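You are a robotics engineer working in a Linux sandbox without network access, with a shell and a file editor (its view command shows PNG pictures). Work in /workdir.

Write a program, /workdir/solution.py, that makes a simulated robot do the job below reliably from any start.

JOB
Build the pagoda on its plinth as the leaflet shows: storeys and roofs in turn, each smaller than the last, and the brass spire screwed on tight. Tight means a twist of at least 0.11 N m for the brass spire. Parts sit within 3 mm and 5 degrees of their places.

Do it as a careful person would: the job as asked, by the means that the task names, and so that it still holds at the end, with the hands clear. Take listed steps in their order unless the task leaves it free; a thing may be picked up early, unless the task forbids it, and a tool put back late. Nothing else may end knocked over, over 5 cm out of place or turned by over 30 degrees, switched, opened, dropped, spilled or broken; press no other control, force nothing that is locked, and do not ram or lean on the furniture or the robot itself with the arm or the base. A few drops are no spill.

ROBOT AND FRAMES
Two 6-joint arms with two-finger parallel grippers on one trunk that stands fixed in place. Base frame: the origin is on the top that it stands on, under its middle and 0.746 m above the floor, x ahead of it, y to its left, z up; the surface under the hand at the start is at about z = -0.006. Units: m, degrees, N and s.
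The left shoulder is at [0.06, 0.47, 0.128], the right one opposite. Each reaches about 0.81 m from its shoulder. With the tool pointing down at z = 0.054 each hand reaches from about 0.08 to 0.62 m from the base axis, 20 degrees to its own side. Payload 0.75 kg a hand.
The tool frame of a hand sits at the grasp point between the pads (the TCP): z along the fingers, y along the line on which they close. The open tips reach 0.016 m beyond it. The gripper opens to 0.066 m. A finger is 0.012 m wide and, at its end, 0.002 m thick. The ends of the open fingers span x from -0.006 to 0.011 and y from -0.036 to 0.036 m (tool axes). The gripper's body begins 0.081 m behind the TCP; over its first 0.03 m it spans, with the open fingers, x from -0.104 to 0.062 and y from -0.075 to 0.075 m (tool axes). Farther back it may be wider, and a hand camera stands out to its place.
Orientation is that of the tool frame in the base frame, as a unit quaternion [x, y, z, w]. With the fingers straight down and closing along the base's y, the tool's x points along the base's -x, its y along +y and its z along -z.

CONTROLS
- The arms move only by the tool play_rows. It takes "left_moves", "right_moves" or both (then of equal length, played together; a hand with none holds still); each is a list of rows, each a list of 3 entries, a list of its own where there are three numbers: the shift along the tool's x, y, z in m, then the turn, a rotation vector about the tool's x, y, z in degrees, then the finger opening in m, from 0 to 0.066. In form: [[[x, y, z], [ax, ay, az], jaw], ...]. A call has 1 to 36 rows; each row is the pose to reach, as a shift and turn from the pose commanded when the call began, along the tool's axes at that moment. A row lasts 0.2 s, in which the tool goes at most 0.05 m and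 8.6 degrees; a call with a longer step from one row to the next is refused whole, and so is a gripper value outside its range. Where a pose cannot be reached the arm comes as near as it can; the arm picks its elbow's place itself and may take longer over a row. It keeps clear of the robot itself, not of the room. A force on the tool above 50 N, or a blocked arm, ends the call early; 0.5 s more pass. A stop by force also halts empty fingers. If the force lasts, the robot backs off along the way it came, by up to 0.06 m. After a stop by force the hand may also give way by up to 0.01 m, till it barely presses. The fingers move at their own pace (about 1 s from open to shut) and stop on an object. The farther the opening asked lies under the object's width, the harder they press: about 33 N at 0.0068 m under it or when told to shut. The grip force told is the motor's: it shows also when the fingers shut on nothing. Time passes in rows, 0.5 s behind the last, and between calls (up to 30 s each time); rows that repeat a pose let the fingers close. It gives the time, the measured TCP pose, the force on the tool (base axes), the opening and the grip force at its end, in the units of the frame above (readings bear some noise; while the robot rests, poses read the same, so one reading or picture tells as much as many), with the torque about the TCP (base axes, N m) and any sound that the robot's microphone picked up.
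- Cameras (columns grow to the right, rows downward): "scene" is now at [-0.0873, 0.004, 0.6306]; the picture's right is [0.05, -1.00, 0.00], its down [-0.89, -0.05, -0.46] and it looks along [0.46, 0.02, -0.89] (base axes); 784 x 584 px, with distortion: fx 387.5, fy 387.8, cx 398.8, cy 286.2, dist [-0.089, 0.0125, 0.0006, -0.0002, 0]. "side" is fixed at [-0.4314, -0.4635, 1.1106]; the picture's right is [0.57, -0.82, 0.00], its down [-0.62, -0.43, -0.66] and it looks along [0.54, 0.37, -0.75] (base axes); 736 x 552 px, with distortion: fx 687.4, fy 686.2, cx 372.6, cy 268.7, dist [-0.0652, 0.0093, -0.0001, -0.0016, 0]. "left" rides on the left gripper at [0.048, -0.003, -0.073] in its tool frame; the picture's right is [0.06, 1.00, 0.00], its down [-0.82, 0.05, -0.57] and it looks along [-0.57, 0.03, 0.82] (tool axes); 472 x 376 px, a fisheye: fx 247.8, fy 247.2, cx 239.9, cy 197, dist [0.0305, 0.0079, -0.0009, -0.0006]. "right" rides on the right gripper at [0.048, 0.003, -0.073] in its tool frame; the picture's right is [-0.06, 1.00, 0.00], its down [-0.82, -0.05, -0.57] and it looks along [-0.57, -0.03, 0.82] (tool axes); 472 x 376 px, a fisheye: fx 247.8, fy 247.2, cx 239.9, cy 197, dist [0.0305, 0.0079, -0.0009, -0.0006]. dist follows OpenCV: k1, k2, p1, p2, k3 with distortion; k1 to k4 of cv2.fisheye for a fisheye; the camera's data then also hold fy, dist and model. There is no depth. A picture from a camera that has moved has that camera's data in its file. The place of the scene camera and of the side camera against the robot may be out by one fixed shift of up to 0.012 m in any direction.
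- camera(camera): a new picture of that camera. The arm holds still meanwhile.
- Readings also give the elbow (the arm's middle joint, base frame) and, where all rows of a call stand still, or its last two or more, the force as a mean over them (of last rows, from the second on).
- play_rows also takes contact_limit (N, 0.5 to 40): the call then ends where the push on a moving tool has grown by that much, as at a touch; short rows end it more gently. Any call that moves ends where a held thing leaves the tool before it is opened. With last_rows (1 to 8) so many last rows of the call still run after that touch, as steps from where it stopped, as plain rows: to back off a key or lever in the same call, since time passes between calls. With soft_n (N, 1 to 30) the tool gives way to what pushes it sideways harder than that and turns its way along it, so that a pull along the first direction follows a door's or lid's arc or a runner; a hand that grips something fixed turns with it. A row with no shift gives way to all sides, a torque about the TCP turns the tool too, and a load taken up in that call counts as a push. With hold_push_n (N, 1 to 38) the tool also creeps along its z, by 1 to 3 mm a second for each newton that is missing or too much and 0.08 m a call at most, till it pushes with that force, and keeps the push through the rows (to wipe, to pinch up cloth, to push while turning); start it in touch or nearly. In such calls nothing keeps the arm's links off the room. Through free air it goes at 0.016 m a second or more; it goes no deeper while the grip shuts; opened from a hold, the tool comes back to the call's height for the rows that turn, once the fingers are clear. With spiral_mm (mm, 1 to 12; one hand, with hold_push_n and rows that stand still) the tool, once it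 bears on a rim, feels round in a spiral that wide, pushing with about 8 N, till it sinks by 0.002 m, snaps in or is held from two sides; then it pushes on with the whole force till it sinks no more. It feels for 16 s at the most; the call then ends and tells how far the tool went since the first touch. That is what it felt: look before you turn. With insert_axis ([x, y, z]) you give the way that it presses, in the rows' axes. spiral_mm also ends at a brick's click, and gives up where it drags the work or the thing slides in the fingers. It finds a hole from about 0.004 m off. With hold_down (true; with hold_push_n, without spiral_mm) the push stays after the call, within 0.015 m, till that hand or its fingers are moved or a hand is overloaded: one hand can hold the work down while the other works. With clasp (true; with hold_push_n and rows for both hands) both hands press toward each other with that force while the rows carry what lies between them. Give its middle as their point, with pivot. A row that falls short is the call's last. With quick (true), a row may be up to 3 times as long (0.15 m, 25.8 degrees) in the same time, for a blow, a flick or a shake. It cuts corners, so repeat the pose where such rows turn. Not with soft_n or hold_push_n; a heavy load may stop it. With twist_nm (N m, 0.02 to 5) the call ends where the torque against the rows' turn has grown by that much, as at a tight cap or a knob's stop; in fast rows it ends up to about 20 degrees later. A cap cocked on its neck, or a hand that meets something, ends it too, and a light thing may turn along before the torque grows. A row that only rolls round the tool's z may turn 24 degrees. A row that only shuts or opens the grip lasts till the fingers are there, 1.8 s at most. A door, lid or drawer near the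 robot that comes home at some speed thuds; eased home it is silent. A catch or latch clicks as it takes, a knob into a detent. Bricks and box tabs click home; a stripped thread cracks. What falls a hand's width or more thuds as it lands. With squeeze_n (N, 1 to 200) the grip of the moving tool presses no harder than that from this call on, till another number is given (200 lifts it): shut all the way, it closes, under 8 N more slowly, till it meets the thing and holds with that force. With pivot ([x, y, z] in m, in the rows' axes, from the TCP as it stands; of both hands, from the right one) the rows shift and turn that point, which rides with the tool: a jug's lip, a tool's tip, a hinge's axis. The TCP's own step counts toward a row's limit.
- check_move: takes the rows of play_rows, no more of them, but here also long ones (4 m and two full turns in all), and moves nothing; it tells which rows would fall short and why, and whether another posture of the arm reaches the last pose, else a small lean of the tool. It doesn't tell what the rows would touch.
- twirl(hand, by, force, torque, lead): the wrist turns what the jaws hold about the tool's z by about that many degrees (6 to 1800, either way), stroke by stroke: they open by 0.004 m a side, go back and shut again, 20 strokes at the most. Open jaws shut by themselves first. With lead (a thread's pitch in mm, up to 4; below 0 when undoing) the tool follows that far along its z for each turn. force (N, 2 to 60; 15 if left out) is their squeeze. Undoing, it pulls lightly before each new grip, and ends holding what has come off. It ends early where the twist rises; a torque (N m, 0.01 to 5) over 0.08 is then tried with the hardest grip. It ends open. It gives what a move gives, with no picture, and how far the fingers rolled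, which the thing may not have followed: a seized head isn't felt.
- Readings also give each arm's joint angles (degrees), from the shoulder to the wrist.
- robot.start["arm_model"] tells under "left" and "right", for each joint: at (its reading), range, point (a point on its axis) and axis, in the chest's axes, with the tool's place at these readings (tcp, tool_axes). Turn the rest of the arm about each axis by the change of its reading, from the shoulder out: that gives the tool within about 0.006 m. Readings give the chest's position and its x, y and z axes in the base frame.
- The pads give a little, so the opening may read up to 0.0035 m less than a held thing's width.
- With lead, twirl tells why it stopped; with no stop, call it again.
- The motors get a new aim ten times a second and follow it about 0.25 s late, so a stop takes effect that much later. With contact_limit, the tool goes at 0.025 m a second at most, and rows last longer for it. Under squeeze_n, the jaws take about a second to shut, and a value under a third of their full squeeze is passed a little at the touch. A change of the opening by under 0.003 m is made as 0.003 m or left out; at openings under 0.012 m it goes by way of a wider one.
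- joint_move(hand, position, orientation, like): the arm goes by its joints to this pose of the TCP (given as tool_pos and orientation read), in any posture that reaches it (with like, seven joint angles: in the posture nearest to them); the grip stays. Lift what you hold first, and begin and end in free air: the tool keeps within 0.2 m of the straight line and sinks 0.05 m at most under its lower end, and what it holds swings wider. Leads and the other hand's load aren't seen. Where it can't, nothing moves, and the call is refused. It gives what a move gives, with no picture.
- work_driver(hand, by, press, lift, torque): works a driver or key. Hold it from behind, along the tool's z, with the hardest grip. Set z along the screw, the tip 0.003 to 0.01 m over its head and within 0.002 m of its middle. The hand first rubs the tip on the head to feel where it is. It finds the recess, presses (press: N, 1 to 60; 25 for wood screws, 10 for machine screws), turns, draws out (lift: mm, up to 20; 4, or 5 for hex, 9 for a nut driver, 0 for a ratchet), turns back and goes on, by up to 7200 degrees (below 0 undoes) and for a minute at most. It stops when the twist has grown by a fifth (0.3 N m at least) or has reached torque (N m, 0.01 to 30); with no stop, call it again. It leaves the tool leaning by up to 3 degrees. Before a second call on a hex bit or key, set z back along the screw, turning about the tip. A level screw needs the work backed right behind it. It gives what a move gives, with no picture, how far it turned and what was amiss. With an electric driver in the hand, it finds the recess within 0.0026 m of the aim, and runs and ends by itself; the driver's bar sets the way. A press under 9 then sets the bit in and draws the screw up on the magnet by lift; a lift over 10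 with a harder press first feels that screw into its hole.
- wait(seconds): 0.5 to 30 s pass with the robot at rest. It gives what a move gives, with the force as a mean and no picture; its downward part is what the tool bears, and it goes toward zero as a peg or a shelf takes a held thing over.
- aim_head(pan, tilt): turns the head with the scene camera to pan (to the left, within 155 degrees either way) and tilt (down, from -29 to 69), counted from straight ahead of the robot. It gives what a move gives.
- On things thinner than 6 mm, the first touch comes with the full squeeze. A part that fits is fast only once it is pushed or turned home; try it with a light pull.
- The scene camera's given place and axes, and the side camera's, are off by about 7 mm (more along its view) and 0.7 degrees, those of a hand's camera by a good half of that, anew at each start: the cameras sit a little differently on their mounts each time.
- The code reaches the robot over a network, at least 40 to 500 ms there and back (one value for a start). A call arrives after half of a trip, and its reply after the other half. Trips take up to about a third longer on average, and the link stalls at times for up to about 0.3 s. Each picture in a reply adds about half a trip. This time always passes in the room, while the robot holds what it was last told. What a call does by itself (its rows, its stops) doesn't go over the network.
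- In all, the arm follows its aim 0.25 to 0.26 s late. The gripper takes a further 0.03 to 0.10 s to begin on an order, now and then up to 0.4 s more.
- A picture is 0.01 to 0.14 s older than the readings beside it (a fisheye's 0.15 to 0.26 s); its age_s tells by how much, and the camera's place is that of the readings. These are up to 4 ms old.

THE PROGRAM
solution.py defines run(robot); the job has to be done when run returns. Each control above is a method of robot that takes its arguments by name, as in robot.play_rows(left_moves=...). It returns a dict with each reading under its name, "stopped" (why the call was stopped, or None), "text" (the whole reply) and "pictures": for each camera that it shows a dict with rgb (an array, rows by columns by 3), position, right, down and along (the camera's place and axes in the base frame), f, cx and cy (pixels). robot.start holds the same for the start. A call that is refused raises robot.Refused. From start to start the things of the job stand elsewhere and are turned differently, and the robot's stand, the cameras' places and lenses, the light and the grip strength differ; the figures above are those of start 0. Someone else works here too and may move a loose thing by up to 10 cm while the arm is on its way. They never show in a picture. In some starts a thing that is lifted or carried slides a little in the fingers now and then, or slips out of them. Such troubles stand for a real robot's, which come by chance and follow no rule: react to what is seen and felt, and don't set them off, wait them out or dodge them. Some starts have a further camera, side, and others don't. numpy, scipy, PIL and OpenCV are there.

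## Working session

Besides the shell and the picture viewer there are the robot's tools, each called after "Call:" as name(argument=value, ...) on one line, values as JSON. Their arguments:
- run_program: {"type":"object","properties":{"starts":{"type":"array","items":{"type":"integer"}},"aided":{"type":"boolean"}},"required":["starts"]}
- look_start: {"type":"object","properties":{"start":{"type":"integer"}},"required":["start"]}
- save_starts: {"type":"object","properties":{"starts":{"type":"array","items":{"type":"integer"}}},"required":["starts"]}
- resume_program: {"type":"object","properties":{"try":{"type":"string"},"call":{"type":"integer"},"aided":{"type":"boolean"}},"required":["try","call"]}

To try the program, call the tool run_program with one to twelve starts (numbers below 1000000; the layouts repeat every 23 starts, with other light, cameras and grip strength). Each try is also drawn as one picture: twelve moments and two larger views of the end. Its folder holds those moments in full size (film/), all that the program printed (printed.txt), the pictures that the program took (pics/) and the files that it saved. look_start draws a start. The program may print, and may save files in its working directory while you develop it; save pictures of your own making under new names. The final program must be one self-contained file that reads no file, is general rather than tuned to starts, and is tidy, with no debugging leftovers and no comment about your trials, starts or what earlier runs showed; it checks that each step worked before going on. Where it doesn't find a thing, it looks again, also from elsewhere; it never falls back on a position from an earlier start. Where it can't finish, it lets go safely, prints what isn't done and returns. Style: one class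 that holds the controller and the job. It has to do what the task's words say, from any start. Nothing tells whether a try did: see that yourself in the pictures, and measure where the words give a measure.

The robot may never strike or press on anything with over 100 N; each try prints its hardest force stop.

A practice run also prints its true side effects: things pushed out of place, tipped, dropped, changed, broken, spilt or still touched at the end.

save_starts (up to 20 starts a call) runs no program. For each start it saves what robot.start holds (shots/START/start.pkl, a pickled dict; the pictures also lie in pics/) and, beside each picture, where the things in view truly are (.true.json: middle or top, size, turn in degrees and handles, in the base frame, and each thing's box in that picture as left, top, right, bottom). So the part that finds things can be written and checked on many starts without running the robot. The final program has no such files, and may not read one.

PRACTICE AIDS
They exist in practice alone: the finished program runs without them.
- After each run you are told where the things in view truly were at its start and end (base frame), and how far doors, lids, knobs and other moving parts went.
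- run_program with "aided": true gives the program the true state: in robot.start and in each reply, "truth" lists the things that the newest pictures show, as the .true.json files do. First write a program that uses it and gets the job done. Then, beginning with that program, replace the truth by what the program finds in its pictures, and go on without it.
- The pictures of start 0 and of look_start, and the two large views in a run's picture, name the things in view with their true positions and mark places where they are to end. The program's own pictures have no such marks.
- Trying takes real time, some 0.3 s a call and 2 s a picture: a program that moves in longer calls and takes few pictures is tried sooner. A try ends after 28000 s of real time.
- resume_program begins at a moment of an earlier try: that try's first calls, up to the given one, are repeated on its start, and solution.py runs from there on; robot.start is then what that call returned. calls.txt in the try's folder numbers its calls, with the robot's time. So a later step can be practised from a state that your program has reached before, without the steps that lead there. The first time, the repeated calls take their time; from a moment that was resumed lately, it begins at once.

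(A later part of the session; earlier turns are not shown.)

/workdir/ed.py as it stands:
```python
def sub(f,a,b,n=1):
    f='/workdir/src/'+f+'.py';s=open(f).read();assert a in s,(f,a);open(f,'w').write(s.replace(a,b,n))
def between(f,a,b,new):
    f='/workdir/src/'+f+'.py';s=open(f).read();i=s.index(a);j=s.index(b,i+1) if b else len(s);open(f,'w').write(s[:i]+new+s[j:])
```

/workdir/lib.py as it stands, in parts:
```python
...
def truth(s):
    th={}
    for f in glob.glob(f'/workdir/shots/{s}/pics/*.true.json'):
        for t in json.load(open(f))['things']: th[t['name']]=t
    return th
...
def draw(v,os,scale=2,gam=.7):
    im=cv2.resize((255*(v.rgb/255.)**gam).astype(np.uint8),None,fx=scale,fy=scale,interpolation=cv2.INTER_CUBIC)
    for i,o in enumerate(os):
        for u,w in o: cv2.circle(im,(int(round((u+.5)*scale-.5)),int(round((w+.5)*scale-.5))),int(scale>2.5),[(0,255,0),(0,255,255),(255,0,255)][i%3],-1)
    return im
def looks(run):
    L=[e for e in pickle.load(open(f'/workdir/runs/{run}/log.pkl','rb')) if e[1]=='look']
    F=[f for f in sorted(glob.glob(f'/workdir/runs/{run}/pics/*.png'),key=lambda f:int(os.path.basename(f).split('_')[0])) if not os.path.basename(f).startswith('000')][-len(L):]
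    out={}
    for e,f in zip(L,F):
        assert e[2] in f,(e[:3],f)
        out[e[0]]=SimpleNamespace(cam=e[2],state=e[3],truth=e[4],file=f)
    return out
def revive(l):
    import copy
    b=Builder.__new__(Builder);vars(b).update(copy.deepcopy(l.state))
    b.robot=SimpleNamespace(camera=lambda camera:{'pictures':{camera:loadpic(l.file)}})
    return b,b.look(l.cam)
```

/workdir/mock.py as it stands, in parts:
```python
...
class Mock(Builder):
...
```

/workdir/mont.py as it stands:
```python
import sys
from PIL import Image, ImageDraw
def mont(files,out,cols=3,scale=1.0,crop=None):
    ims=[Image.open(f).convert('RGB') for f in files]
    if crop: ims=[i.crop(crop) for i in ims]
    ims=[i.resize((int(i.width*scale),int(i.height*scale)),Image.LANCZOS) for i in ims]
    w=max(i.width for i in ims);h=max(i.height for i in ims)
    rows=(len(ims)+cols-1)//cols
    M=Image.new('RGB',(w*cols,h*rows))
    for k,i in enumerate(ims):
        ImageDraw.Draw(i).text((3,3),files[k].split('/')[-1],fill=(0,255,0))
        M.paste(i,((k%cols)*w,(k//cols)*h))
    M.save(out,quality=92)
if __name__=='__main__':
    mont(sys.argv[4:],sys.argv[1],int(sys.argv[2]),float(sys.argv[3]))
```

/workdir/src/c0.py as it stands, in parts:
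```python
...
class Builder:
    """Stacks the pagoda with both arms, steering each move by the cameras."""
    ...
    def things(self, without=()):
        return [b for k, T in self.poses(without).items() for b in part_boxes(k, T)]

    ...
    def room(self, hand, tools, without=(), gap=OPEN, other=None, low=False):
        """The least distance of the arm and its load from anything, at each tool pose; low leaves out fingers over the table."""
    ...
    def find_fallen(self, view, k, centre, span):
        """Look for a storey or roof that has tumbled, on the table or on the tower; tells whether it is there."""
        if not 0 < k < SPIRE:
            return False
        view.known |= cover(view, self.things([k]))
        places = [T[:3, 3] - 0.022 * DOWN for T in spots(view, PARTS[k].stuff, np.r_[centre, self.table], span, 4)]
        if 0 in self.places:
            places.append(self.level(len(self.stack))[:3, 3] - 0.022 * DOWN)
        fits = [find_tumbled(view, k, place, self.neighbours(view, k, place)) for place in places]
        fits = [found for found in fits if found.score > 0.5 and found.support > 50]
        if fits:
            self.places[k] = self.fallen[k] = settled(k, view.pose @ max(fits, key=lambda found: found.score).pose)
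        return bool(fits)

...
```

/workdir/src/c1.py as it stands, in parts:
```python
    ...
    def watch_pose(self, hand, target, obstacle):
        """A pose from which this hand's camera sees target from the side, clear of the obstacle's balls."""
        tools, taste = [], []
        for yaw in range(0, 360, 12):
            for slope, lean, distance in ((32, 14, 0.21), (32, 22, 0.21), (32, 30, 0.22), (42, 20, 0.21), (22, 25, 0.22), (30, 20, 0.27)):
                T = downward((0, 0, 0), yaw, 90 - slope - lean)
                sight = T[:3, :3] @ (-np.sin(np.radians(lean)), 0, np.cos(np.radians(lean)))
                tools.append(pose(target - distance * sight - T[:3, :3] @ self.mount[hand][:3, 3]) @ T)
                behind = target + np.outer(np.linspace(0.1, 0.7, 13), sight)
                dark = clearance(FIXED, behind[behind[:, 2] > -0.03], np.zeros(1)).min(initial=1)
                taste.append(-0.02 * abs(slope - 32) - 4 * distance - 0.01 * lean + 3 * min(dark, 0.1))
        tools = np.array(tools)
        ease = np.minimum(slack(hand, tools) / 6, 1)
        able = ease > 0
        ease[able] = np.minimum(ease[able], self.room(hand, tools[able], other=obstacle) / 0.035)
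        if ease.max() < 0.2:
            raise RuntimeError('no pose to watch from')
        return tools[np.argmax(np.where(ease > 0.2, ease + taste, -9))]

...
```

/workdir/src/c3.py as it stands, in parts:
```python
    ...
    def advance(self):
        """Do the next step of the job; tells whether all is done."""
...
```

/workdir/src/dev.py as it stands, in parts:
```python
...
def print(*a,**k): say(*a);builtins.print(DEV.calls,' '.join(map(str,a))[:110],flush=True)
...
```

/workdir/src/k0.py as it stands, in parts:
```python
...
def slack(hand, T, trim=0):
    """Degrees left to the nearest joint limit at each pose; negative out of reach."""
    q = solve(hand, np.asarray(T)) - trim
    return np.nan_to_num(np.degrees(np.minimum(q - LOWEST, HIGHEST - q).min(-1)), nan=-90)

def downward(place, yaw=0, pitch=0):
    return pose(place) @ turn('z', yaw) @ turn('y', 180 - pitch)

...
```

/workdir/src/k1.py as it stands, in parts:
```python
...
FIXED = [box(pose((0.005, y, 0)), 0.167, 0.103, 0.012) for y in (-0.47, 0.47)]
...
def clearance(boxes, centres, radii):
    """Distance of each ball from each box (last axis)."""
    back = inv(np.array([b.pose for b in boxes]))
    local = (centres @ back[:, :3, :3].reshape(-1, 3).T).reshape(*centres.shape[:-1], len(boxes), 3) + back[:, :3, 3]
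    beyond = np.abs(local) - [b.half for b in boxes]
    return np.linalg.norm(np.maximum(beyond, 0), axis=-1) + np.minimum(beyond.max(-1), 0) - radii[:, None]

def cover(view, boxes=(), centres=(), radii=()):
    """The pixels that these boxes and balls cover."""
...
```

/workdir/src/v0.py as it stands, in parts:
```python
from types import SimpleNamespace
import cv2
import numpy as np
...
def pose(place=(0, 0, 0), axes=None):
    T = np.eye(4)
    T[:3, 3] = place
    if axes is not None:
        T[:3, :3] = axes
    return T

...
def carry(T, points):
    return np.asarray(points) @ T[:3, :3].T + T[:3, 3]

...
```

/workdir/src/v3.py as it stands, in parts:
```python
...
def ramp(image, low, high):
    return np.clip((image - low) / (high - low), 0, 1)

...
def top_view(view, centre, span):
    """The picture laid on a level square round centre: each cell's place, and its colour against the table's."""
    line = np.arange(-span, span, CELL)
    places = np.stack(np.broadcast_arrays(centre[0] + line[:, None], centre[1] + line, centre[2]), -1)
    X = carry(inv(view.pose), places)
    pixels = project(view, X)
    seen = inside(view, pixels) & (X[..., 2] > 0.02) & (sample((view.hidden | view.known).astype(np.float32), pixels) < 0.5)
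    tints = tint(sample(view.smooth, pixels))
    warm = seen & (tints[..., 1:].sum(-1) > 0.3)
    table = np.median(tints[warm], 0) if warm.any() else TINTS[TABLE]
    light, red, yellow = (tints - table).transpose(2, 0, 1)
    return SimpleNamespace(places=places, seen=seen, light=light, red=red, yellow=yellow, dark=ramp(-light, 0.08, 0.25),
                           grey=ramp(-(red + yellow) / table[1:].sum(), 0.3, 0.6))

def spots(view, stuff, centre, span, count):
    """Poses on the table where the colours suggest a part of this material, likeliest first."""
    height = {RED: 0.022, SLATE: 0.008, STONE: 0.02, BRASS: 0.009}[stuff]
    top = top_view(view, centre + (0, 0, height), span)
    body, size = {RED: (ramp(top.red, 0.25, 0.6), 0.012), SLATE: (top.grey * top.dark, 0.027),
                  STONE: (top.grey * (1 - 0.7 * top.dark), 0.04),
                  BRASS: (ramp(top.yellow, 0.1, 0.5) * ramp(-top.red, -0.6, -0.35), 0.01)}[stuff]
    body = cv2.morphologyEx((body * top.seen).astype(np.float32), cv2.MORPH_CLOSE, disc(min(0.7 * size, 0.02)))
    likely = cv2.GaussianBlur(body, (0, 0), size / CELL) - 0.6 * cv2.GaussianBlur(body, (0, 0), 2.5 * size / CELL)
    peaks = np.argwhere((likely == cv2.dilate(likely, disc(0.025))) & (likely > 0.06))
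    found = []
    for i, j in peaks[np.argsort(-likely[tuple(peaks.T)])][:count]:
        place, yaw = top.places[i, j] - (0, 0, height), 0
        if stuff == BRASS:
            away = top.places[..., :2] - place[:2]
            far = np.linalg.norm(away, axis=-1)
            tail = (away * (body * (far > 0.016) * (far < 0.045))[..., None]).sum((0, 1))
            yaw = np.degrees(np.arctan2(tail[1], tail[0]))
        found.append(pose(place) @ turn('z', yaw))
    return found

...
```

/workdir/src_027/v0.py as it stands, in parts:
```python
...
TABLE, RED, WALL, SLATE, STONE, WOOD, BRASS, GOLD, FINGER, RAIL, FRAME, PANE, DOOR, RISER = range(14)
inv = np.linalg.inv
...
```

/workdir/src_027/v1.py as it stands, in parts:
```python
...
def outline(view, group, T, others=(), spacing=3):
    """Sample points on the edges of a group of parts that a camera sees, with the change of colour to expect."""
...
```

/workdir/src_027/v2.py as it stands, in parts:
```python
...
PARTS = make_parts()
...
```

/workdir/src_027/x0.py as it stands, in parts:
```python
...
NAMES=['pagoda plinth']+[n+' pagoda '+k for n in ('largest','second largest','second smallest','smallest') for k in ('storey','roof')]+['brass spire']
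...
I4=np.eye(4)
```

```bash
cd /workdir && cat src/x0.py src/dev.py mock.py lib.py ed.py; ls runs; cat t16.py
```

```text
import pickle
np.set_printoptions(suppress=True,linewidth=200,precision=2)
NAMES=['pagoda plinth']+[n+' pagoda '+k for n in ('largest','second largest','second smallest','smallest') for k in ('storey','roof')]+['brass spire']
def truepose(t):
    if 'spire' in t['name']: return pose(t['centre'])@turn('z',t['yaw'])@turn('y',t['tilt'])@pose((0,0,-.0275))
    return pose([*t['centre'][:2],t['foot_top_z'][0]])@turn('z',t['yaw'])
def toolof(r,h): return pose(r[h+'_tool_pos'],Rotation.from_quat(r[h+'_orientation']).as_matrix())
def show(T):
    x=untwist(T); return np.r_[x[:3]*1e3,np.degrees(x[3:])]
I4=np.eye(4)

import time, traceback, os
from PIL import Image
DEV=SimpleNamespace(calls=0,views=[],truth={},n=0,b=None,log=[])
class Counting:
    def __init__(s,r): s.r=r;s.start=r.start;s.Refused=r.Refused
    def __getattr__(s,name):
        def call(**kw):
            r=getattr(s.r,name)(**kw);DEV.calls+=1
            for t in r.get('truth') or (): DEV.truth[t['name']]=t
            if 'time' in r: DEV.t=r['time']
            if name!='camera':
                DEV.log.append((DEV.calls,name,kw,{k:v for k,v in r.items() if k not in('pictures','truth')}))
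                if r['stopped'] or 'sound' in r: say('   !',name,(r['stopped'] or '')[:70],r.get('sound'))
            return r
        return call
def flush():
    for v in DEV.views:
        sc=2 if v.fisheye else 1.5
        im=cv2.resize((255*(v.rgb/255.)**.7).astype(np.uint8),None,fx=sc,fy=sc,interpolation=cv2.INTER_CUBIC)
        e=cv2.resize(v.hidden.astype(np.uint8),im.shape[1::-1]);im[(e>0)&(cv2.erode(e,np.ones((3,3)))==0)]=(0,0,255)
        for i,(o,s) in enumerate(v.marks):
            for u,w in o: cv2.circle(im,(int(round((u+.5)*sc-.5)),int(round((w+.5)*sc-.5))),1,[(0,255,0),(0,255,255),(255,0,255)][i%3],-1)
        cv2.putText(im,v.tag+' '+' '.join('%.2f'%s for o,s in v.marks[:5]),(5,20),0,.7,(255,255,0),2)
        Image.fromarray(im).save('v%s.jpg'%v.tag,quality=85)
    DEV.views=[]
DEV.depth=0
def marking(fn):
    def g(view,*a,**k):
        DEV.depth+=1
        try: f=fn(view,*a,**k)
        finally: DEV.depth-=1
        if DEV.depth==0 and hasattr(view,'marks'):
            for x in (f.values() if isinstance(f,dict) else [f]):
                if x.rim is not None: view.marks.append((project(view,carry(x.pose,x.rim.points)),x.score))
        return f
    return g
fit,search,find_parts=marking(fit),marking(search),marking(find_parts)
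def wrap(name,after=None,before=None):
    fn=getattr(Builder,name,None)
    if fn is None: return
    def g(s,*a,**k):
        if before: before(s,*a,**k)
        r=fn(s,*a,**k)
        if after: after(s,r,*a,**k)
        return r
    setattr(Builder,name,g)
def a_look(s,v,cam):
    flush();v.marks=[];v.tag='%03d%s'%(DEV.calls,cam[0]);DEV.views.append(v)
    DEV.log.append((DEV.calls,'look',cam,snapshot(s),dict(DEV.truth)))
def snapshot(s):
    import copy
    return copy.deepcopy({k:v for k,v in vars(s).items() if k not in('robot','floor','reply')})
import builtins
def say(*a):
    with open('log.txt','a') as f: builtins.print(DEV.calls,*a,file=f)
def print(*a,**k): say(*a);builtins.print(DEV.calls,' '.join(map(str,a))[:110],flush=True)
def tru(k): return truepose(DEV.truth[NAMES[k]]) if NAMES[k] in DEV.truth else None
def rel(k):
    if tru(k) is None or tru(k-1) is None: return ''
    return 'true %s tilt %s'%(show(quartered(inv(tru(k-1)@pose((0,0,PARTS[k-1].rise)))@tru(k),I4))[[0,1,2,5]].round(1),DEV.truth[NAMES[k]]['tilt']) if k<9 else 'true %s yaw %s tilt %s roof %s %s plinth %s'%(((np.array(DEV.truth[NAMES[9]]['centre'])-tru(8)[:3,3]-(0,0,.0555))*1e3).round(),DEV.truth[NAMES[9]]['yaw'],DEV.truth[NAMES[9]]['tilt'],DEV.truth[NAMES[8]]['yaw'],DEV.truth[NAMES[8]]['tilt'],DEV.truth[NAMES[0]]['yaw'])
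def scores(): return ' '.join('%.2f'%m[1] for m in DEV.views[-1].marks) if DEV.views else ''
wrap('look',a_look)
wrap('survey',lambda s,r,n:say('survey',sorted(s.places),(s.places[0][:3,3]*1e3).round(),DEV.truth.get(NAMES[0],{}).get('centre'),DEV.truth.get(NAMES[0],{}).get('yaw')))
wrap('locate',lambda s,r,h,k,first,*a:say(' locate',h,k,'moved %.1f'%(r*1e3),scores(),'trim',np.degrees(s.trim[h]).round(1) if first else ''))
wrap('check_hold',lambda s,r,h:VERBOSE and say(' hold',scores(),show(turn('y',180)@quartered(s.held[h].pose,turn('y',180))).round(1),'gap',s.gap[h]))
wrap('sight',lambda s,r,h,v,g,guess,*a,**k:say(' tower',h,'%.2f'%r.score,show(inv(guess)@v.pose@r.pose).round(1),np.degrees(s.trim[h]).round(1)) if g[0][0] is PARTS[0].shape else 0)
wrap('offset',lambda s,r,h,*a,**k:say(' offset',scores(),show(quartered(r,I4)).round(1),rel(s.held[h].k),s.reply[h+'_wrist_force']))
wrap('pick',before=lambda s,g:say('pick',g.hand,g.k,g.yaw,g.pitch,'%.2f'%g.ease,np.degrees(solve(g.hand,s.places[g.k]@g.hold)).round(),'at',s.places[g.k][:3,3],s.places[g.k][2,:3],'t',DEV.t))
wrap('find_fallen',lambda s,r,v,k,*a:say('fallen',k,r,' '.join('%.2f'%m[1] for m in v.marks[-5:])))
wrap('caught',lambda s,r,*a:say('caught',r))
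wrap('put_down',before=lambda s,h,spot,*a,**k:say('put',h,spot[:3,3]))
wrap('spire_offset',lambda s,r,h,*a,**k:say(' spire',scores(),(r[:3,3]*1e3).round(1),np.degrees(r[:2,2]).round(1),rel(9),s.reply[h+'_wrist_force'],s.reply[h+'_moment']))
wrap('stance',lambda s,r,*a:say('stance',a,r))
def yaws(): return [round((DEV.truth[NAMES[k]]['yaw']-DEV.truth[NAMES[0]]['yaw']+45)%90-45) for k in range(1,9) if NAMES[k] in DEV.truth]
wrap('see_top',lambda s,r,h,*a:say(' top',scores(),'h %.1f'%(r*1e3),(s.seat[:3,3]*1e3).round(1),'%.1f'%heading(s.seat),rel(9),'t',DEV.t))
wrap('swivel',lambda s,r,h,yaw,push,*a,**k:say('  swivel %.1f'%s.clasp.yaw,push,((carry(s.tool(h),(0,0,.0105))-carry(s.clasp.axis@spire_grip(0,s.clasp.pitch),(0,0,.0105)))*1e3).round(1),'M %.2f'%(-np.array(s.reply[h+'_moment'])@s.tool(h)[:3,2]),s.reply[h+'_wrist_force'],s.gap[h]) if VERBOSE or abs(s.reply[h+'_moment'][2])>.13 else 0)
wrap('inspect',lambda s,r:say('inspect',scores(),np.array([heading(T) for T in s.stack[1:9]]).round(1),yaws(),rel(9)))
wrap('lower',lambda s,r,h,*a,**k:say(' lower',r,s.reply[h+'_wrist_force']))
wrap('place',lambda s,r,*a:say(' placed',rel(len(s.stack)-1)))
wrap('approach',lambda s,r,h,goal,point=(0,0,.016),*a,**k:say('  approach',((carry(s.tool(h),point)-carry(goal,point))*1e3).round(1)) if VERBOSE else 0)
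wrap('shift',lambda s,r,h,step,**k:say('  shift %.1f of %.1f'%(r*1e3,np.linalg.norm(step)*1e3)) if VERBOSE else 0)
def checkpoint(s,*a,**k):
    pickle.dump(({k:v for k,v in vars(s).items() if k!='robot'},DEV.calls),open('state%d.pkl'%DEV.calls,'wb'))
for n in ('add','crown','mount_spire','screw','straighten','inspect'): wrap(n,before=checkpoint)
def run(robot):
    for t in robot.start.get('truth') or (): DEV.truth[t['name']]=t
    DEV.t=0
    b=Builder(Counting(robot))
    try:
        if RESUME:
            st,DEV.calls=pickle.load(open(RESUME,'rb'));vars(b).update(st);Builder.calibrate=lambda s:None
        MAIN(b)
    except SystemExit: checkpoint(b)
    except Exception: traceback.print_exc(file=__import__('sys').stdout)
    finally:
        flush();pickle.dump(DEV.log,open('log.pkl','wb'));say('end',DEV.t)
VERBOSE=False;RESUME=None;MAIN=lambda b:b.build()
from lib import *
import traceback
class Mock(Builder):
    def __init__(s,n,rng=None,mode=''):
        d=startof(n);th=truth(n);Builder.__init__(s,SimpleNamespace(start=d,Refused=KeyError));s.out='';s.rng=rng;s.mode=mode;s.done=set()
        s.table=th[NAMES[1]]['foot_top_z'][0]
        if NAMES[9] not in th: th[NAMES[9]]=dict(name='spire',centre=[.608,-.154,0],yaw=117,tilt=102)
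        s.places={k:settled(k,truepose(th[NAMES[k]])) for k in range(10)}
        v=make_view(d['pictures']['scene']);s.leaflet=find_leaflet(v,s.table);v.known=cover(v,FIXED+[s.leaflet]*bool(s.leaflet))
        m=cover(v,[box(b.pose,*(b.half+.03)) for b in s.things()])
        for h in SHOULDERS:
            c,r=arm_balls(h,toolof(d,h));m|=cover(v,(),c,r+.02);s.mount[h]=inv(toolof(d,h))@make_view(d['pictures'][h]).pose
            s.read[h]=s.aim[h]=solve(h,PARK[h]);s.trim[h]=np.radians(rng.normal(0,[1,.5,.5,2.5,1.5,2.5])) if mode else np.zeros(6)
        v.smooth[m]=np.median(v.smooth[200:400,250:550].reshape(-1,3),0);s.floor=top_view(v,(.25,0,s.table),.62)
    def survey(s,needed):
        s.park();k=needed[-1]
        if s.mode and k not in s.done:
            s.done.add(k);P=s.free_spots(1.1*PARTS[k].half+.01,[k]);P=P[np.linalg.norm(P-s.places[k][:3,3],axis=1)<.1]
            if len(P):
                tilt=102 if k==9 else s.rng.choice([25,90,156,180] if k%2 else [0,15,25]) if s.mode=='tumble' else 0
                R=turn('z',s.rng.uniform(0,360))@turn('y',tilt);s.places[k]=pose(P[s.rng.integers(len(P))])@lifted(R,-carry(R,PARTS[k].shape.edges[:,0])[:,2].min())
                if tilt and k<9: s.out+=' (%d)'%tilt
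    def follow(s,h,path,**o):
        if not np.isfinite(path).all(): raise RuntimeError('nan')
        s.aim[h]=np.clip(path[-1],*STOPS);s.read[h]=s.aim[h]+droop(h,s.aim[h]);s.gap[h]=s.jaw[h] or PARTS[min(9,len(s.stack))].width
    def reset(s,h): s.shift(h,-.02*DOWN)
    def approach(s,h,goal,*a,**k):
        q=s.joints(h,goal);s.follow(h,[q-droop(h,q)])
    def shift(s,h,step): s.approach(h,pose(step)@s.tool(h));return np.linalg.norm(step)
    def locate(s,*a): return 0
    def check_hold(s,h): pass
    def lower(s,h,most,*a): s.shift(h,.008*DOWN)
    def pick(s,g): s.out+=' %d%s%d'%(g.k,g.hand[0],g.pitch)+('/%.1f'%g.ease if g.ease<.5 else '');Builder.pick(s,g)
    def look(s,c): return SimpleNamespace(pose=I4)
    def find_seat(s,eye,*a):
        h=OTHER[eye];k=s.held[h].k;s.approach(h,s.shunned.pop()[1]);s.release(h);del s.places[k];s.stack.append(s.stack[-1]@pose((0,0,PARTS[k-1].rise)));raise StopIteration
    def mount_spire(s,h): s.held[h]=None;s.shift(h,.022*DOWN);s.stack.append(s.stack[-1]@pose((0,0,.028)));s.fingers(h,OPEN);s.park()
if __name__=='__main__':
  mode=sys.argv[2] if len(sys.argv)>2 else ''
  for n in eval(sys.argv[1]):
    t=time.time();b=Mock(n%23,np.random.default_rng(n),mode);bad=0
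    for i in range(30):
        try: b.advance()
        except StopIteration: pass
        except RuntimeError as e:
            k=len(b.stack);b.out+=' [%s %s]'%(e,b.places[k][:2,3] if k in b.places else '');bad+=1
        if len(b.stack)>9 or bad>1: break
    print(n,'OK' if len(b.stack)>9 else 'FAIL',b.out,'%.0fs'%(time.time()-t),flush=True)
import os
os.environ['OPENBLAS_NUM_THREADS']='1'
for _f in ['v0','v1','v2','v3','k0','k1','CLASS','x0']:
    exec(compile(''.join(open(f).read() for f in sorted(__import__('glob').glob('/workdir/src/'+('c?' if _f=='CLASS' else _f)+'.py'))),_f,'exec'))
import glob,json,sys,time
from PIL import Image
def truth(s):
    th={}
    for f in glob.glob(f'/workdir/shots/{s}/pics/*.true.json'):
        for t in json.load(open(f))['things']: th[t['name']]=t
    return th
def startof(s): return pickle.load(open(f'/workdir/shots/{s}/start.pkl','rb'))
def loadpic(path):
    d=json.load(open(path.replace('.png','.json')));d['rgb']=np.array(Image.open(path).convert('RGB'));return d
def draw(v,os,scale=2,gam=.7):
    im=cv2.resize((255*(v.rgb/255.)**gam).astype(np.uint8),None,fx=scale,fy=scale,interpolation=cv2.INTER_CUBIC)
    for i,o in enumerate(os):
        for u,w in o: cv2.circle(im,(int(round((u+.5)*scale-.5)),int(round((w+.5)*scale-.5))),int(scale>2.5),[(0,255,0),(0,255,255),(255,0,255)][i%3],-1)
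    return im
def looks(run):
    L=[e for e in pickle.load(open(f'/workdir/runs/{run}/log.pkl','rb')) if e[1]=='look']
    F=[f for f in sorted(glob.glob(f'/workdir/runs/{run}/pics/*.png'),key=lambda f:int(os.path.basename(f).split('_')[0])) if not os.path.basename(f).startswith('000')][-len(L):]
    out={}
    for e,f in zip(L,F):
        assert e[2] in f,(e[:3],f)
        out[e[0]]=SimpleNamespace(cam=e[2],state=e[3],truth=e[4],file=f)
    return out
def revive(l):
    import copy
    b=Builder.__new__(Builder);vars(b).update(copy.deepcopy(l.state))
    b.robot=SimpleNamespace(camera=lambda camera:{'pictures':{camera:loadpic(l.file)}})
    return b,b.look(l.cam)
def sub(f,a,b,n=1):
    f='/workdir/src/'+f+'.py';s=open(f).read();assert a in s,(f,a);open(f,'w').write(s.replace(a,b,n))
def between(f,a,b,new):
    f='/workdir/src/'+f+'.py';s=open(f).read();i=s.index(a);j=s.index(b,i+1) if b else len(s);open(f,'w').write(s[:i]+new+s[j:])
003_start0
004_start0
005_start0
006_start0
007_start0
008_start0
009_start0
010_start0
011_start0
012_start0
013_start0
014_start0
015_start0
016_start0
017_start0
018_start0
019_start0
020_start0
021_start0
022_start0
023_start0
024_start0
025_start0
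026_start1
026_start15
026_start21
026_start4
027_start1
027_start15
027_start2
027_start21
027_start22
027_start3
027_start4
027_start5
027_start6
027_start7
027_start8
027_start9
from lib import *
# replay watcher offsets
for run in sys.argv[1:]:
    L=looks(run);seat=None
    for n,l in L.items():
        if l.cam=='scene' or not l.state['held'][OTHER[l.cam]]: continue
        b,v=revive(l);h=OTHER[l.cam];k=b.held[h].k
        if k>int(os.environ.get('K',1)): break
        try:
            if apart(b.tool(h)@b.held[h].pose,b.level(k))[0]>.06:
                f=b.sight(l.cam,v,b.tower(),b.level(k),.035,spread(.004,.004,.6,1.5));print(run,n,'tower %.2f'%f.score);continue
            b.seat=v.pose@b.sight(l.cam,v,b.tower(),b.seat,.007,spread(.004,.004,.6,1.5),[(PARTS[k].shape,inv(v.pose)@b.held[h].bias@b.tool(h)@b.held[h].pose)]).pose
            o=b.offset(h,.03)
            tr=lambda k:truepose(l.truth[NAMES[k]])
            S=quartered(tr(k-1),b.seat)@pose((0,0,PARTS[k-1].rise))
            print(run,n,k,show(quartered(o,I4)).round(1),show(quartered(inv(S)@tr(k),I4))[[0,1,2,5]].round(1))
        except RuntimeError as e: print(run,n,e)
```

View /workdir/start0/pics/000_scene.png

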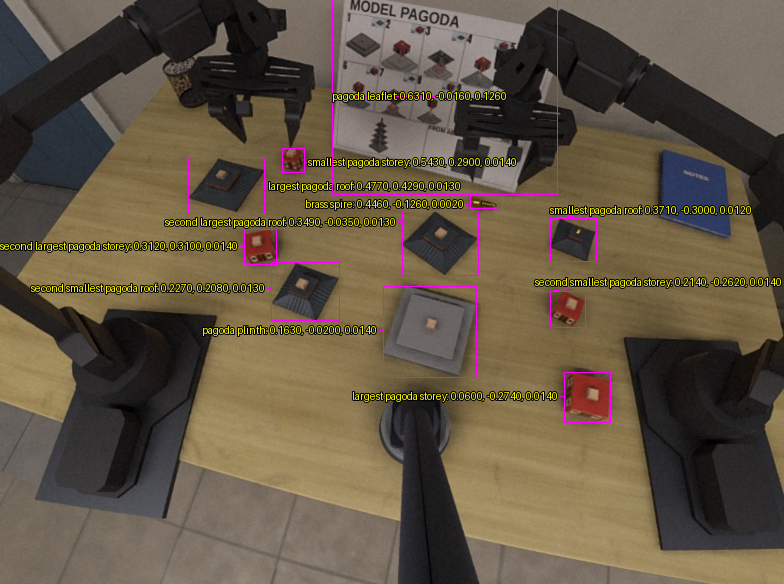

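```bash
cd /workdir && cat > t22.py <<'E'
from mock import *
def wp(self, hand, target, obstacle):
    for slope in (12,22,32,42):
      for distance in (.21,.27,.33):
        res=[]
        for lean in (14,22,30,40):
            tools=[]
            for yaw in range(0,360,12):
                T = downward((0, 0, 0), yaw, 90 - slope - lean)
                sight = T[:3, :3] @ (-np.sin(np.radians(lean)), 0, np.cos(np.radians(lean)))
                tools.append(pose(target - distance * sight - T[:3, :3] @ self.mount[hand][:3, 3]) @ T)
            tools=np.array(tools);sl=slack(hand,tools);i=sl.argmax()
            res.append('%5.0f/%4.0f'%(sl[i],1e3*self.room(hand,tools[i:i+1],other=obstacle)[0]))
        if len(self.stack)>=6:print(len(self.stack),slope,distance,*res)
    return Builder.watch_pose(self,hand,target,obstacle)
Mock.watch_pose=wp
b=Mock(1)
for i in range(30):
    try: b.advance()
    except StopIteration: pass
    except RuntimeError as e: print(e);break
E
python3 t22.py
```

```text
6 12 0.21    27/  23    23/  28    29/  15    24/  -0
6 12 0.27    35/  80    35/  43    32/  57    38/  54
6 12 0.33    40/ 124    41/ 123    41/  27    38/ 126
6 22 0.21    24/  17    21/   3     5/ -12   -90/-1000
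6 22 0.27    31/  69    33/  58    32/  45    19/  27
6 22 0.33    33/   4    40/ 124    40/ 109    38/  84
6 32 0.21   -90/-1000   -90/-1000   -90/-1000   -90/-1000
6 32 0.27    16/  37    -5/  37   -90/-1000   -90/-1000
6 32 0.33    30/  88    20/  92     5/  79   -90/-1000
6 42 0.21   -90/-1000   -90/-1000   -90/-1000   -90/-1000
6 42 0.27   -90/-1000   -90/-1000   -90/-1000   -90/-1000
6 42 0.33   -90/-1000   -90/-1000   -90/-1000   -90/-1000
7 12 0.21    23/ -19    28/ -11    29/ -32    17/ -66
7 12 0.27    36/  17    33/  25    33/  35    37/  -1
7 12 0.33    42/  90    43/  26    39/  23    42/  71
7 22 0.21    25/ -26    11/ -37   -90/-1000   -90/-1000
7 22 0.27    34/  -9    34/   1    24/   0     7/ -23
7 22 0.33    37/  56    39/  37    40/  53    30/  33
7 32 0.21   -90/-1000   -90/-1000   -90/-1000   -90/-1000
7 32 0.27     0/ -14   -90/-1000   -90/-1000   -90/-1000
7 32 0.33    20/  24     4/  26   -90/-1000   -90/-1000
7 42 0.21   -90/-1000   -90/-1000   -90/-1000   -90/-1000
7 42 0.27   -90/-1000   -90/-1000   -90/-1000   -90/-1000
7 42 0.33   -90/-1000   -90/-1000   -90/-1000   -90/-1000
no pose to watch from
```

```bash
cd /workdir && cat > e.py <<'E'
from ed import *
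between('c1',"        tools, taste = [], []\n        for yaw in range(0, 360, 12):","        tools = np.array(tools)\n        ease = np.minimum(slack(hand, tools) / 6, 1)",
'''        tools, taste = [], []
        for yaw, slope in product(range(0, 360, 12), (15, 22, 32, 42)):
            sight = downward((0, 0, 0), yaw, 90 - slope)[:3, 2]
            behind = target + np.outer(np.linspace(0.1, 0.7, 13), sight)
            dark = clearance(FIXED, behind[behind[:, 2] > -0.03], np.zeros(1)).min(initial=1)
            for lean, distance in product((14, 22, 30), (0.21, 0.24, 0.28, 0.32)):
                T = downward(target - distance * sight, yaw, 90 - slope - lean)
                tools.append(T @ pose(-self.mount[hand][:3, 3]))
                taste.append(-0.02 * abs(slope - 32) - 5 * distance - 0.01 * lean + 3 * min(dark, 0.1))
''')
sub('v0',"from types import SimpleNamespace\n","from itertools import product\nfrom types import SimpleNamespace\n\n")
E
python3 e.py; (python3 mock.py 'range(23)' > m0.txt &  python3 mock.py 'range(23,69)' move > m1.txt; wait); cat m0.txt m1.txt
```

```text
0 OK  1r10 2l10 3l10 4r10 5r10 6l10 7l20 8r10 9r73 9r5 4s
1 OK  1r10 2l0 2r36 3r20 4r10 5r10 6r10 7r-20 8r10 9r78 9r0 3s
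2 OK  1r10 2l10 3l-10 4l20 5r10 6r0 7l30 8r-20 9r78 9r0 4s
3 OK  1l20 2l20 3l20 4r10 5r10 6r20 7l30 8r10 9r68 9r0 5s
4 OK  1r36 2l10 3l10 4l10 5r0 5l36 6l10 7l10 8l30 9l78 9l0 4s
5 OK  1r10 2l10 3l10 4r10 5r20 6l10 7l-20 8r30 9r68/0.4 9l5 4s
6 OK  1l36 2l10 3l10 4l10 5r0 5l36 6l10 7l10 8r0 8l36 9r78 9l0 4s
7 OK  1r36 2l10 3l10 4l20 5l36 6l20 7l20 8r0 8l36 9r-102 9r68 9l0 5s
8 OK  1l20 2l10 3l10 4l20 5r0 5l36 6l10 7l10 8r0 8l36 9r68 9l0 5s
9 OK  1l10 2l10 3l0 4r20 5r20 6l10 7r30 8r36/0.5 9r68 9l0 5s
10 OK  1r10 2l10 3l10 4r10 5r10 6l10 7r10 8r20 9r68 9r10 4s
11 OK  1l20 2l10 3l10 4l10 5l36 6l10 7l-10 8r0 8l36 9r68 9l0 4s
12 OK  1r10 2l10 3l10 4r10 5r10 6l10 7l10 8r20 9r73 9r5 4s
13 OK  1r10 2l20 3l10 4r10 5r10 6l10 7l10 8r30 9r68 9l5 4s
14 OK  1r10 2l10 3l-20 4r20 5r10 6l10 7l20 8r20 9r68 9r20 4s
15 OK  1r10 2l10 3l0 4r10 5r10 6l20 7l20 8r30 9r68 9l25 4s
16 OK  1r10 2l10 3l20 4r10 5r10 6l20 7r30 8r10 9r102 9r68 9r0 4s
17 OK  1r10 2l20 3l20 4r10 5r0 6l36 7r20 8r20 9l68 9r15 4s
18 OK  1r10 2l10 3l10 4r10 5l20 6l20 7l10 8r30 9r68 9l10 4s
19 OK  1r10 2l10 3l10 4r20 5r20 6l20 7l-10 8r36 9r68 9l0 5s
20 OK  1r10 2l10 3l10 4r10 5r10 6l10 7l-10 8l20 9r68 9l10 4s
21 OK  1r10 2l30 3l36 4l36 5r-10 6l0 6r36 7r30 8r36 9r102/0.4 9r73 9r25 4s
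22 OK  1l30 2l30 3l30 4r10 5r10 6l0 6r36 7l0 7r36 8r20 9l68 9r30 4s
23 OK  1r10 2l10 3l10 4r10 5r10 6l10 7l20 8r10 9r102 9r68 9r5 4s
24 OK  1r20 2l0 2r36 3r30 4r10 5r10 6r10 7r20 8r10 9r78/0.4 9r0 3s
25 OK  1r10 2l10 3l10 4l10 5r10 6r20 7l30 8r10 9r68 9r0 4s
26 OK  1r20 2l20 3l20 4r10 5r10 6l30 7l36 8r10 9r68/0.3 9r0 5s
27 OK  1r36 2l10 3l10 4l10 5r0 5l30 6l10 7l20 8r0 8l36 9l68 9l0 4s
28 OK  1r10 2l10 3l10 4r10 5r20 6l10 7l10 8r30 9r68 9l5 4s
29 OK  1l20 2l10 3l10 4l20 5l36 6l20 7l20 8l36 9r68 9l0 4s
30 OK  1r36 2l10 3l10 4l10 5r0 5l36 6l10 7l10 8r0 8l36 9r68 9l0 4s
31 OK  1l10 2l10 3l10 4l30 5r0 5l36 6l10 7l10 8r0 8l36 9r78 9l0 4s
32 OK  1l10 2l10 3l10 4r20 5r20 6l10 7r30 8r36 9r68 9l0 5s
33 OK  1r10 2l10 3l10 4r20 5r10 6l10 7r10 8r20 9r68 9r10 4s
34 OK  1r20 2l10 3l10 4l10 5r36 6l10 7l10 8r0 8l36 9r68 9l0 5s
35 OK  1r10 2l10 3l10 4r10 5r10 6l10 7l10 8r20 9r68 9r5 4s
36 OK  1r10 2l10 3l10 4r10 5r10 6l10 7l10 8r30 9r68/0.4 9l5 4s
37 OK  1r10 2l10 3l10 4r10 5r10 6l10 7l20 8r20 9r68 9r20 4s
38 OK  1r10 2l10 3l10 4r10 5r10 6l20 7r20 8r30 9r68 9l25 4s
39 OK  1r10 2l10 3r0/0.2 4r10 5r10 6l20 7r10 8r10 9r68 9r0 4s
40 OK  1r20 2l20 3l20 4r10 5r10 6l36 7r20 8r20 9l68 9r15 4s
41 OK  1r-10 2l10 3l10 4r20 5r10 6l10 7l10 8r30 9r68 9l10 5s
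42 OK  1r30 2l10 3l20/0.4 4r20 5r20 6l20 7r30 8r36 9r68 9l5 5s
43 OK  1r10 2l10 3l20 4r10 5r10 6l10 7l10 8r20 9r68 9l15 4s
44 OK  1r10 2l30 3l36 4l36 5r10 6l0 6r36 7l0 7r36 8r36 9r102 9r68 9r25 4s
45 OK  1l30 2l30 3l30 4r10 5r10 6l0 6r36 7l0 7r36 8r20 9l78/0.4 9r30 4s
46 OK  1r10 2l10 3l10 4r10 5r10 6l10 7l20 8r10 9r-114 9l68 9r5 4s
47 OK  1r30 2l0 2r36 3r10 4r10 5r10 6r10 7r-10 8r20 9r102 9l68 9r0 4s
48 OK  1r10 2l10 3l10 4r10 5r10 6r30 7l30 8r10 9r-102 9r68 9r0 5s
49 OK  1r10 2l20 3l20 4r10 5r-10 6r20 7l36 8r10 9r68 9r0 5s
50 OK  1r36 2l10 3l10 4l10 5r0 5l36 6l10 7l20 8r0 8l36 9l68 9l0 4s
51 OK  1r10 2l10 3l10 4r10 5r20 6l10 7l-20 8r30 9r68 9l5 4s
52 OK  1l36 2l10 3l10 4l10 5r0 5l36 6l10 7l10 8r0 8l36 9r68 9l0 4s
53 OK  1r36 2l10 3l10 4l20 5r0 5l36 6l20 7l20 8r0 8l36 9r68 9l0 5s
54 OK  1l20 2l10 3l10 4l36 5l36/0.3 6l10 7l10 8r0 8l36 9l68 9l0 6s
55 OK  1l10 2l10 3l10 4r20 5r20 6l10 7r30 8r36 9r68 9l0 5s
56 OK  1r10 2l10 3r10 4r10 5r10 6l10 7r10 8r20 9r73/0.4 9r10 4s
57 OK  1l20 2l10 3l10 4l10 5l20 6l10 7l10 8r0 8l36 9r73 9l0 5s
58 OK  1r-10 2l10 3l10 4r10 5r10 6l10 7l10 8r20 9r68 9r5 4s
59 OK  1r10 2l10 3l10 4r10 5r10 6l10 7l10 8l30 9r68 9l5 5s
60 OK  1r10 2l10 3l10 4l20 5r10 6l10 7l20 8r20 9r68 9r20 4s
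61 OK  1r10 2l10 3l10 4r10 5r10 6l20 7r20 8r30 9r68 9l25 5s
62 OK  1r10 2l10 3l20 4r10 5r10 6l20 7r10 8r10 9r68 9r0 5s
63 OK  1r10 2l20 3l20 4r10 5r10 6r36 7r20 8r36 9r68 9r15 5s
64 OK  1r10 2l10 3l10 4r20 5r10 6l10 7l-10 8r30 9r68 9l10 5s
65 OK  1r20 2l10 3r20 4r20 5r20 6l20 7l-20 8r36 9r68 9l0 6s
66 OK  1r10 2l10 3l20 4r10 5r10 6l10 7l10 8r30 9r68 9l15 5s
67 OK  1r10 2l30 3l30 4l36 5r20 6l0 6r36 7r30 8r36 9r138 9r68 9r25 7s
68 OK  1r30 2l30 3l30 4r10 5r10 6l0 6r36 7l0 7r36 8r20 9l68 9r30 5s
```

```bash
cd /workdir && (python3 mock.py 'range(100,146)' tumble > m2.txt 2>&1 &) ; cat > t23.py <<'E'
from lib import *
L=looks('027_start15')
ims=[]
for n,l in L.items():
    if n<140 or n>175: continue
    b,v=revive(l);b.fallen={};b.missed=[];b.shunned=[]
    b.places.pop(1,None)
    if l.cam!='scene': v.known=cover(v,FIXED+b.things()+[b.leaflet])
    t=time.time()
    c=(0.25,0) if l.cam=='scene' else (v.pose[:3,3]-v.pose[:3,2]*v.pose[2,3]/v.pose[2,2])[:2]
    r=b.find_fallen(v,1,c,.62 if l.cam=='scene' else .22)
    print(n,l.cam,r,'%.1fs'%(time.time()-t),(carry(b.places[1],(0,0,.02))*1e3,np.degrees(np.arccos(b.places[1][2,2]))) if r else '',l.truth[NAMES[1]]['centre'],l.truth[NAMES[1]]['tilt'])
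    if r:
        o=outline(v,[(PARTS[1].shape,I4)],inv(v.pose)@b.places[1])
        Image.fromarray(draw(v,[o.pixels])).save('pics/f%d.png'%n)
E
python3 t23.py
```

```text
143 scene True 1.7s (array([244.61,  45.95,  29.35]), np.float64(35.065053208547475)) [0.239, 0.044, 0.039] 34
145 scene True 1.7s (array([241.26,  44.8 ,  27.63]), np.float64(41.862349843645475)) [0.239, 0.044, 0.039] 34
147 scene True 4.2s (array([252.47,  41.92,  23.59]), np.float64(147.60337866715565)) [0.239, 0.044, 0.039] 34
149 scene True 1.6s (array([244.78,  45.83,  29.6 ]), np.float64(34.145737533982825)) [0.239, 0.044, 0.039] 34
151 left True 2.4s (array([708.34, 167.  ,  -7.34]), np.float64(115.48349872482964)) [0.239, 0.044, 0.039] 34
154 right False 0.1s  [0.239, 0.044, 0.039] 34
157 left False 6.2s  [0.239, 0.044, 0.039] 34
160 right True 5.7s (array([241.27,  49.3 ,  33.26]), np.float64(35.11027752668657)) [0.239, 0.044, 0.039] 34
163 left False 1.3s  [0.239, 0.044, 0.039] 34
166 right False 0.8s  [0.239, 0.044, 0.039] 34
169 left False 1.3s  [0.239, 0.044, 0.039] 34
172 right False 2.8s  [0.239, 0.044, 0.039] 34
175 left False 0.1s  [0.239, 0.044, 0.039] 34
```

```bash
cd /workdir && python3 - <<'E'
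from PIL import Image
a=[Image.open('pics/f%d.png'%n) for n in (143,147,151,160)]
print([x.size for x in a])
E
python3 mont.py pics/m.png 2 0.6 pics/f151.png pics/f160.png; cat m2.txt
```

```text
[(1568, 1168), (1568, 1168), (944, 752), (944, 752)]
100 OK  (90) 1r-36 1l20 (15) 2l10 (156) 3l144/0.4 3l48 3l10 4r0 4l36 (25) 5r0 5l36 (25) 6l0 (180) 7l-132 7l60 7l20 (25) 8l30/0.4 9r68 9l0 6s
101 OK  (25) 1l10 (25) 2l0 (180) 3l144 3l-48 3l10 (15) 4r30 (156) 5r-108 5r-36 5r20 (15) 6l0 (25) 7r36 (15) 8r36 9r68 9l0 6s
102 OK  (180) 1r-132 1r-36 1r10 (15) 2l20 (156) 3l-120/0.4 3r-48 3l20 (15) 4r10 (90) 5r72/0.4 5r10 6l20 (90) 7r-36 7r20 (15) 8r20 9r68 9r10 6s
103 OK  (25) 1r36 (25) 2l10 (180) 3l-132 3l-48 3l10 (25) 4l10 (156) 5r-108 5r-36 5l20 (15) 6l0 (90) 7l-36 7l10 8r0 8l36 9r102 9r68 9l0 7s
104 OK  (180) 1r144 1r48 1r10 (25) 2l-10 (25) 3l10 (25) 4r-10 (25) 5r10 (15) 6l30 (180) 7l-132 7l-48 7l10 (15) 8r30 9r68 9r5 5s
105 OK  (25) 1r36 (25) 2l0 (180) 3l-132 3l48 3l10 (15) 4r10 (156) 5r144 5r48 5r10 6l10 (90) 7l-36 7l30 (25) 8r30 9r68 9l5 5s
106 OK  (90) 1r-36 1r10 (25) 2l10 (25) 3l10 4r10 (25) 5r10 (25) 6l30 (25) 7l-20 (25) 8r20 9r68 9r20 5s
```

View /workdir/pics/m.png

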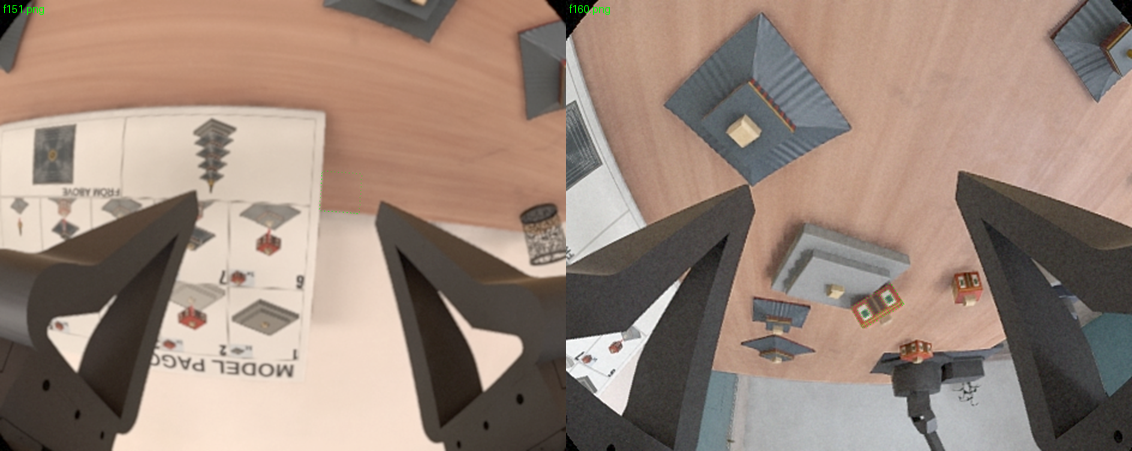

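```bash
cd /workdir && cat > e.py <<'E'
from ed import *
between('v3',"    return SimpleNamespace(places=places, seen=seen, light=light","    body = cv2.morphologyEx((body * top.seen)",
'''    dark, grey = ramp(-light, 0.08, 0.25), ramp(-(red + yellow) / table[1:].sum(), 0.3, 0.6)
    like = {RED: ramp(red, 0.25, 0.6), SLATE: grey * dark, STONE: grey * (1 - 0.7 * dark), BRASS: ramp(yellow, 0.1, 0.5) * ramp(-red, -0.6, -0.35)}
    return SimpleNamespace(places=places, seen=seen, light=light, red=red, dark=dark, grey=grey, like=like)

def coloured(view, k, T):
    """Whether the picture has a storey's or roof's colour where its pose (in the camera's frame) puts it."""
    middle = carry(view.pose @ T, (0, 0, 0.012))
    top = top_view(view, middle, 0.2)
    return (top.like[PARTS[k].stuff] * top.seen)[np.linalg.norm(top.places - middle, axis=-1) < PARTS[k].half].mean() > 0.2

def spots(view, stuff, centre, span, count):
    """Poses on the table where the colours suggest a part of this material, likeliest first."""
    height, size = {RED: (0.022, 0.012), SLATE: (0.008, 0.027), STONE: (0.02, 0.04), BRASS: (0.009, 0.01)}[stuff]
    top = top_view(view, centre + (0, 0, height), span)
''')
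sub('v3',"cv2.morphologyEx((body * top.seen)","cv2.morphologyEx((top.like[stuff] * top.seen)")
sub('c0',"if found.score > 0.5 and found.support > 50]","if found.score > 0.5 and found.support > 50 and coloured(view, k, found.pose)]")
E
python3 e.py; python3 t23.py; cat m2.txt
```

```text
143 scene False 1.8s  [0.239, 0.044, 0.039] 34
145 scene False 2.1s  [0.239, 0.044, 0.039] 34
147 scene False 4.5s  [0.239, 0.044, 0.039] 34
149 scene False 2.5s  [0.239, 0.044, 0.039] 34
151 left False 2.7s  [0.239, 0.044, 0.039] 34
154 right False 0.1s  [0.239, 0.044, 0.039] 34
157 left False 6.3s  [0.239, 0.044, 0.039] 34
160 right False 5.6s  [0.239, 0.044, 0.039] 34
163 left False 1.2s  [0.239, 0.044, 0.039] 34
166 right False 0.8s  [0.239, 0.044, 0.039] 34
169 left False 1.3s  [0.239, 0.044, 0.039] 34
172 right False 2.8s  [0.239, 0.044, 0.039] 34
175 left False 0.1s  [0.239, 0.044, 0.039] 34
100 OK  (90) 1r-36 1l20 (15) 2l10 (156) 3l144/0.4 3l48 3l10 4r0 4l36 (25) 5r0 5l36 (25) 6l0 (180) 7l-132 7l60 7l20 (25) 8l30/0.4 9r68 9l0 6s
101 OK  (25) 1l10 (25) 2l0 (180) 3l144 3l-48 3l10 (15) 4r30 (156) 5r-108 5r-36 5r20 (15) 6l0 (25) 7r36 (15) 8r36 9r68 9l0 6s
102 OK  (180) 1r-132 1r-36 1r10 (15) 2l20 (156) 3l-120/0.4 3r-48 3l20 (15) 4r10 (90) 5r72/0.4 5r10 6l20 (90) 7r-36 7r20 (15) 8r20 9r68 9r10 6s
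103 OK  (25) 1r36 (25) 2l10 (180) 3l-132 3l-48 3l10 (25) 4l10 (156) 5r-108 5r-36 5l20 (15) 6l0 (90) 7l-36 7l10 8r0 8l36 9r102 9r68 9l0 7s
104 OK  (180) 1r144 1r48 1r10 (25) 2l-10 (25) 3l10 (25) 4r-10 (25) 5r10 (15) 6l30 (180) 7l-132 7l-48 7l10 (15) 8r30 9r68 9r5 5s
105 OK  (25) 1r36 (25) 2l0 (180) 3l-132 3l48 3l10 (15) 4r10 (156) 5r144 5r48 5r10 6l10 (90) 7l-36 7l30 (25) 8r30 9r68 9l5 5s
106 OK  (90) 1r-36 1r10 (25) 2l10 (25) 3l10 4r10 (25) 5r10 (25) 6l30 (25) 7l-20 (25) 8r20 9r68 9r20 5s
107 OK  (156) 1r120 1r-36 1r10 (25) 2l10 (90) 3l-96 3l-36 3l10 (15) 4r30 (90) 5r-36 5r20 (25) 6l36 (156) 7l144/0.4 7l-36 7r20 (15) 8r30 9r68 9l25 6s
108 OK  (90) 1r60 1r10 (15) 2l30 (25) 3r36 4r10 (90) 5r-48 5r10 6l20 (156) 7r-108 7r-36 7r20 8r10 9l68 9r0 5s
109 OK  (90) 1r72 1r20 (25) 2l20 (156) 3l-108 3l-36 3l20 (25) 4r20 (25) 5r-36 5r10 (25) 6l36 (180) 7l-132 7l-60 7r20 8r20 9r68 9r15 5s
110 OK  (180) 1r144 1r-48 1r10 (15) 2l0 (90) 3l48 3l10 4r10 (180) 5l-132 5r-36 5r10 (25) 6l10 (25) 7l36 (15) 8r30 9r68 9l10 6s
111 OK  (180) 1l-132 1r-36 1r10 (25) 2l10 (90) 3l48 3l10 4r20 (90) 5r60 5r30 6l20 (156) 7l144/0.4 7r-60 7l10 8r36 9r68 9l0 7s
112 OK  (180) 1r-132 1r-36 1r10 2l10 (90) 3l72 3l20 (25) 4r0 (180) 5r-132 5r-36 5r10 6l10 (90) 7l60 7l10 (15) 8r20 9r68 9l10 5s
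113 OK  (156) 1r120 1r48 1r10 2l30 (90) 3l72 3l36 (25) 4l36 (90) 5l-96/0.0 5r-36 5r20 6l0 6r36 (180) 7l-132 7r-36 7r30 8r36 9r102 9r68 9r25 6s
114 OK  (180) 1l-168 1l-132 1l72 1l30 2l30 (156) 3l-108 3l48 3l30 (15) 4r30 (90) 5r-36 5r10 6l0 6r36 (25) 7l0 7r36 (25) 8r20 9l68 9r30 5s
```

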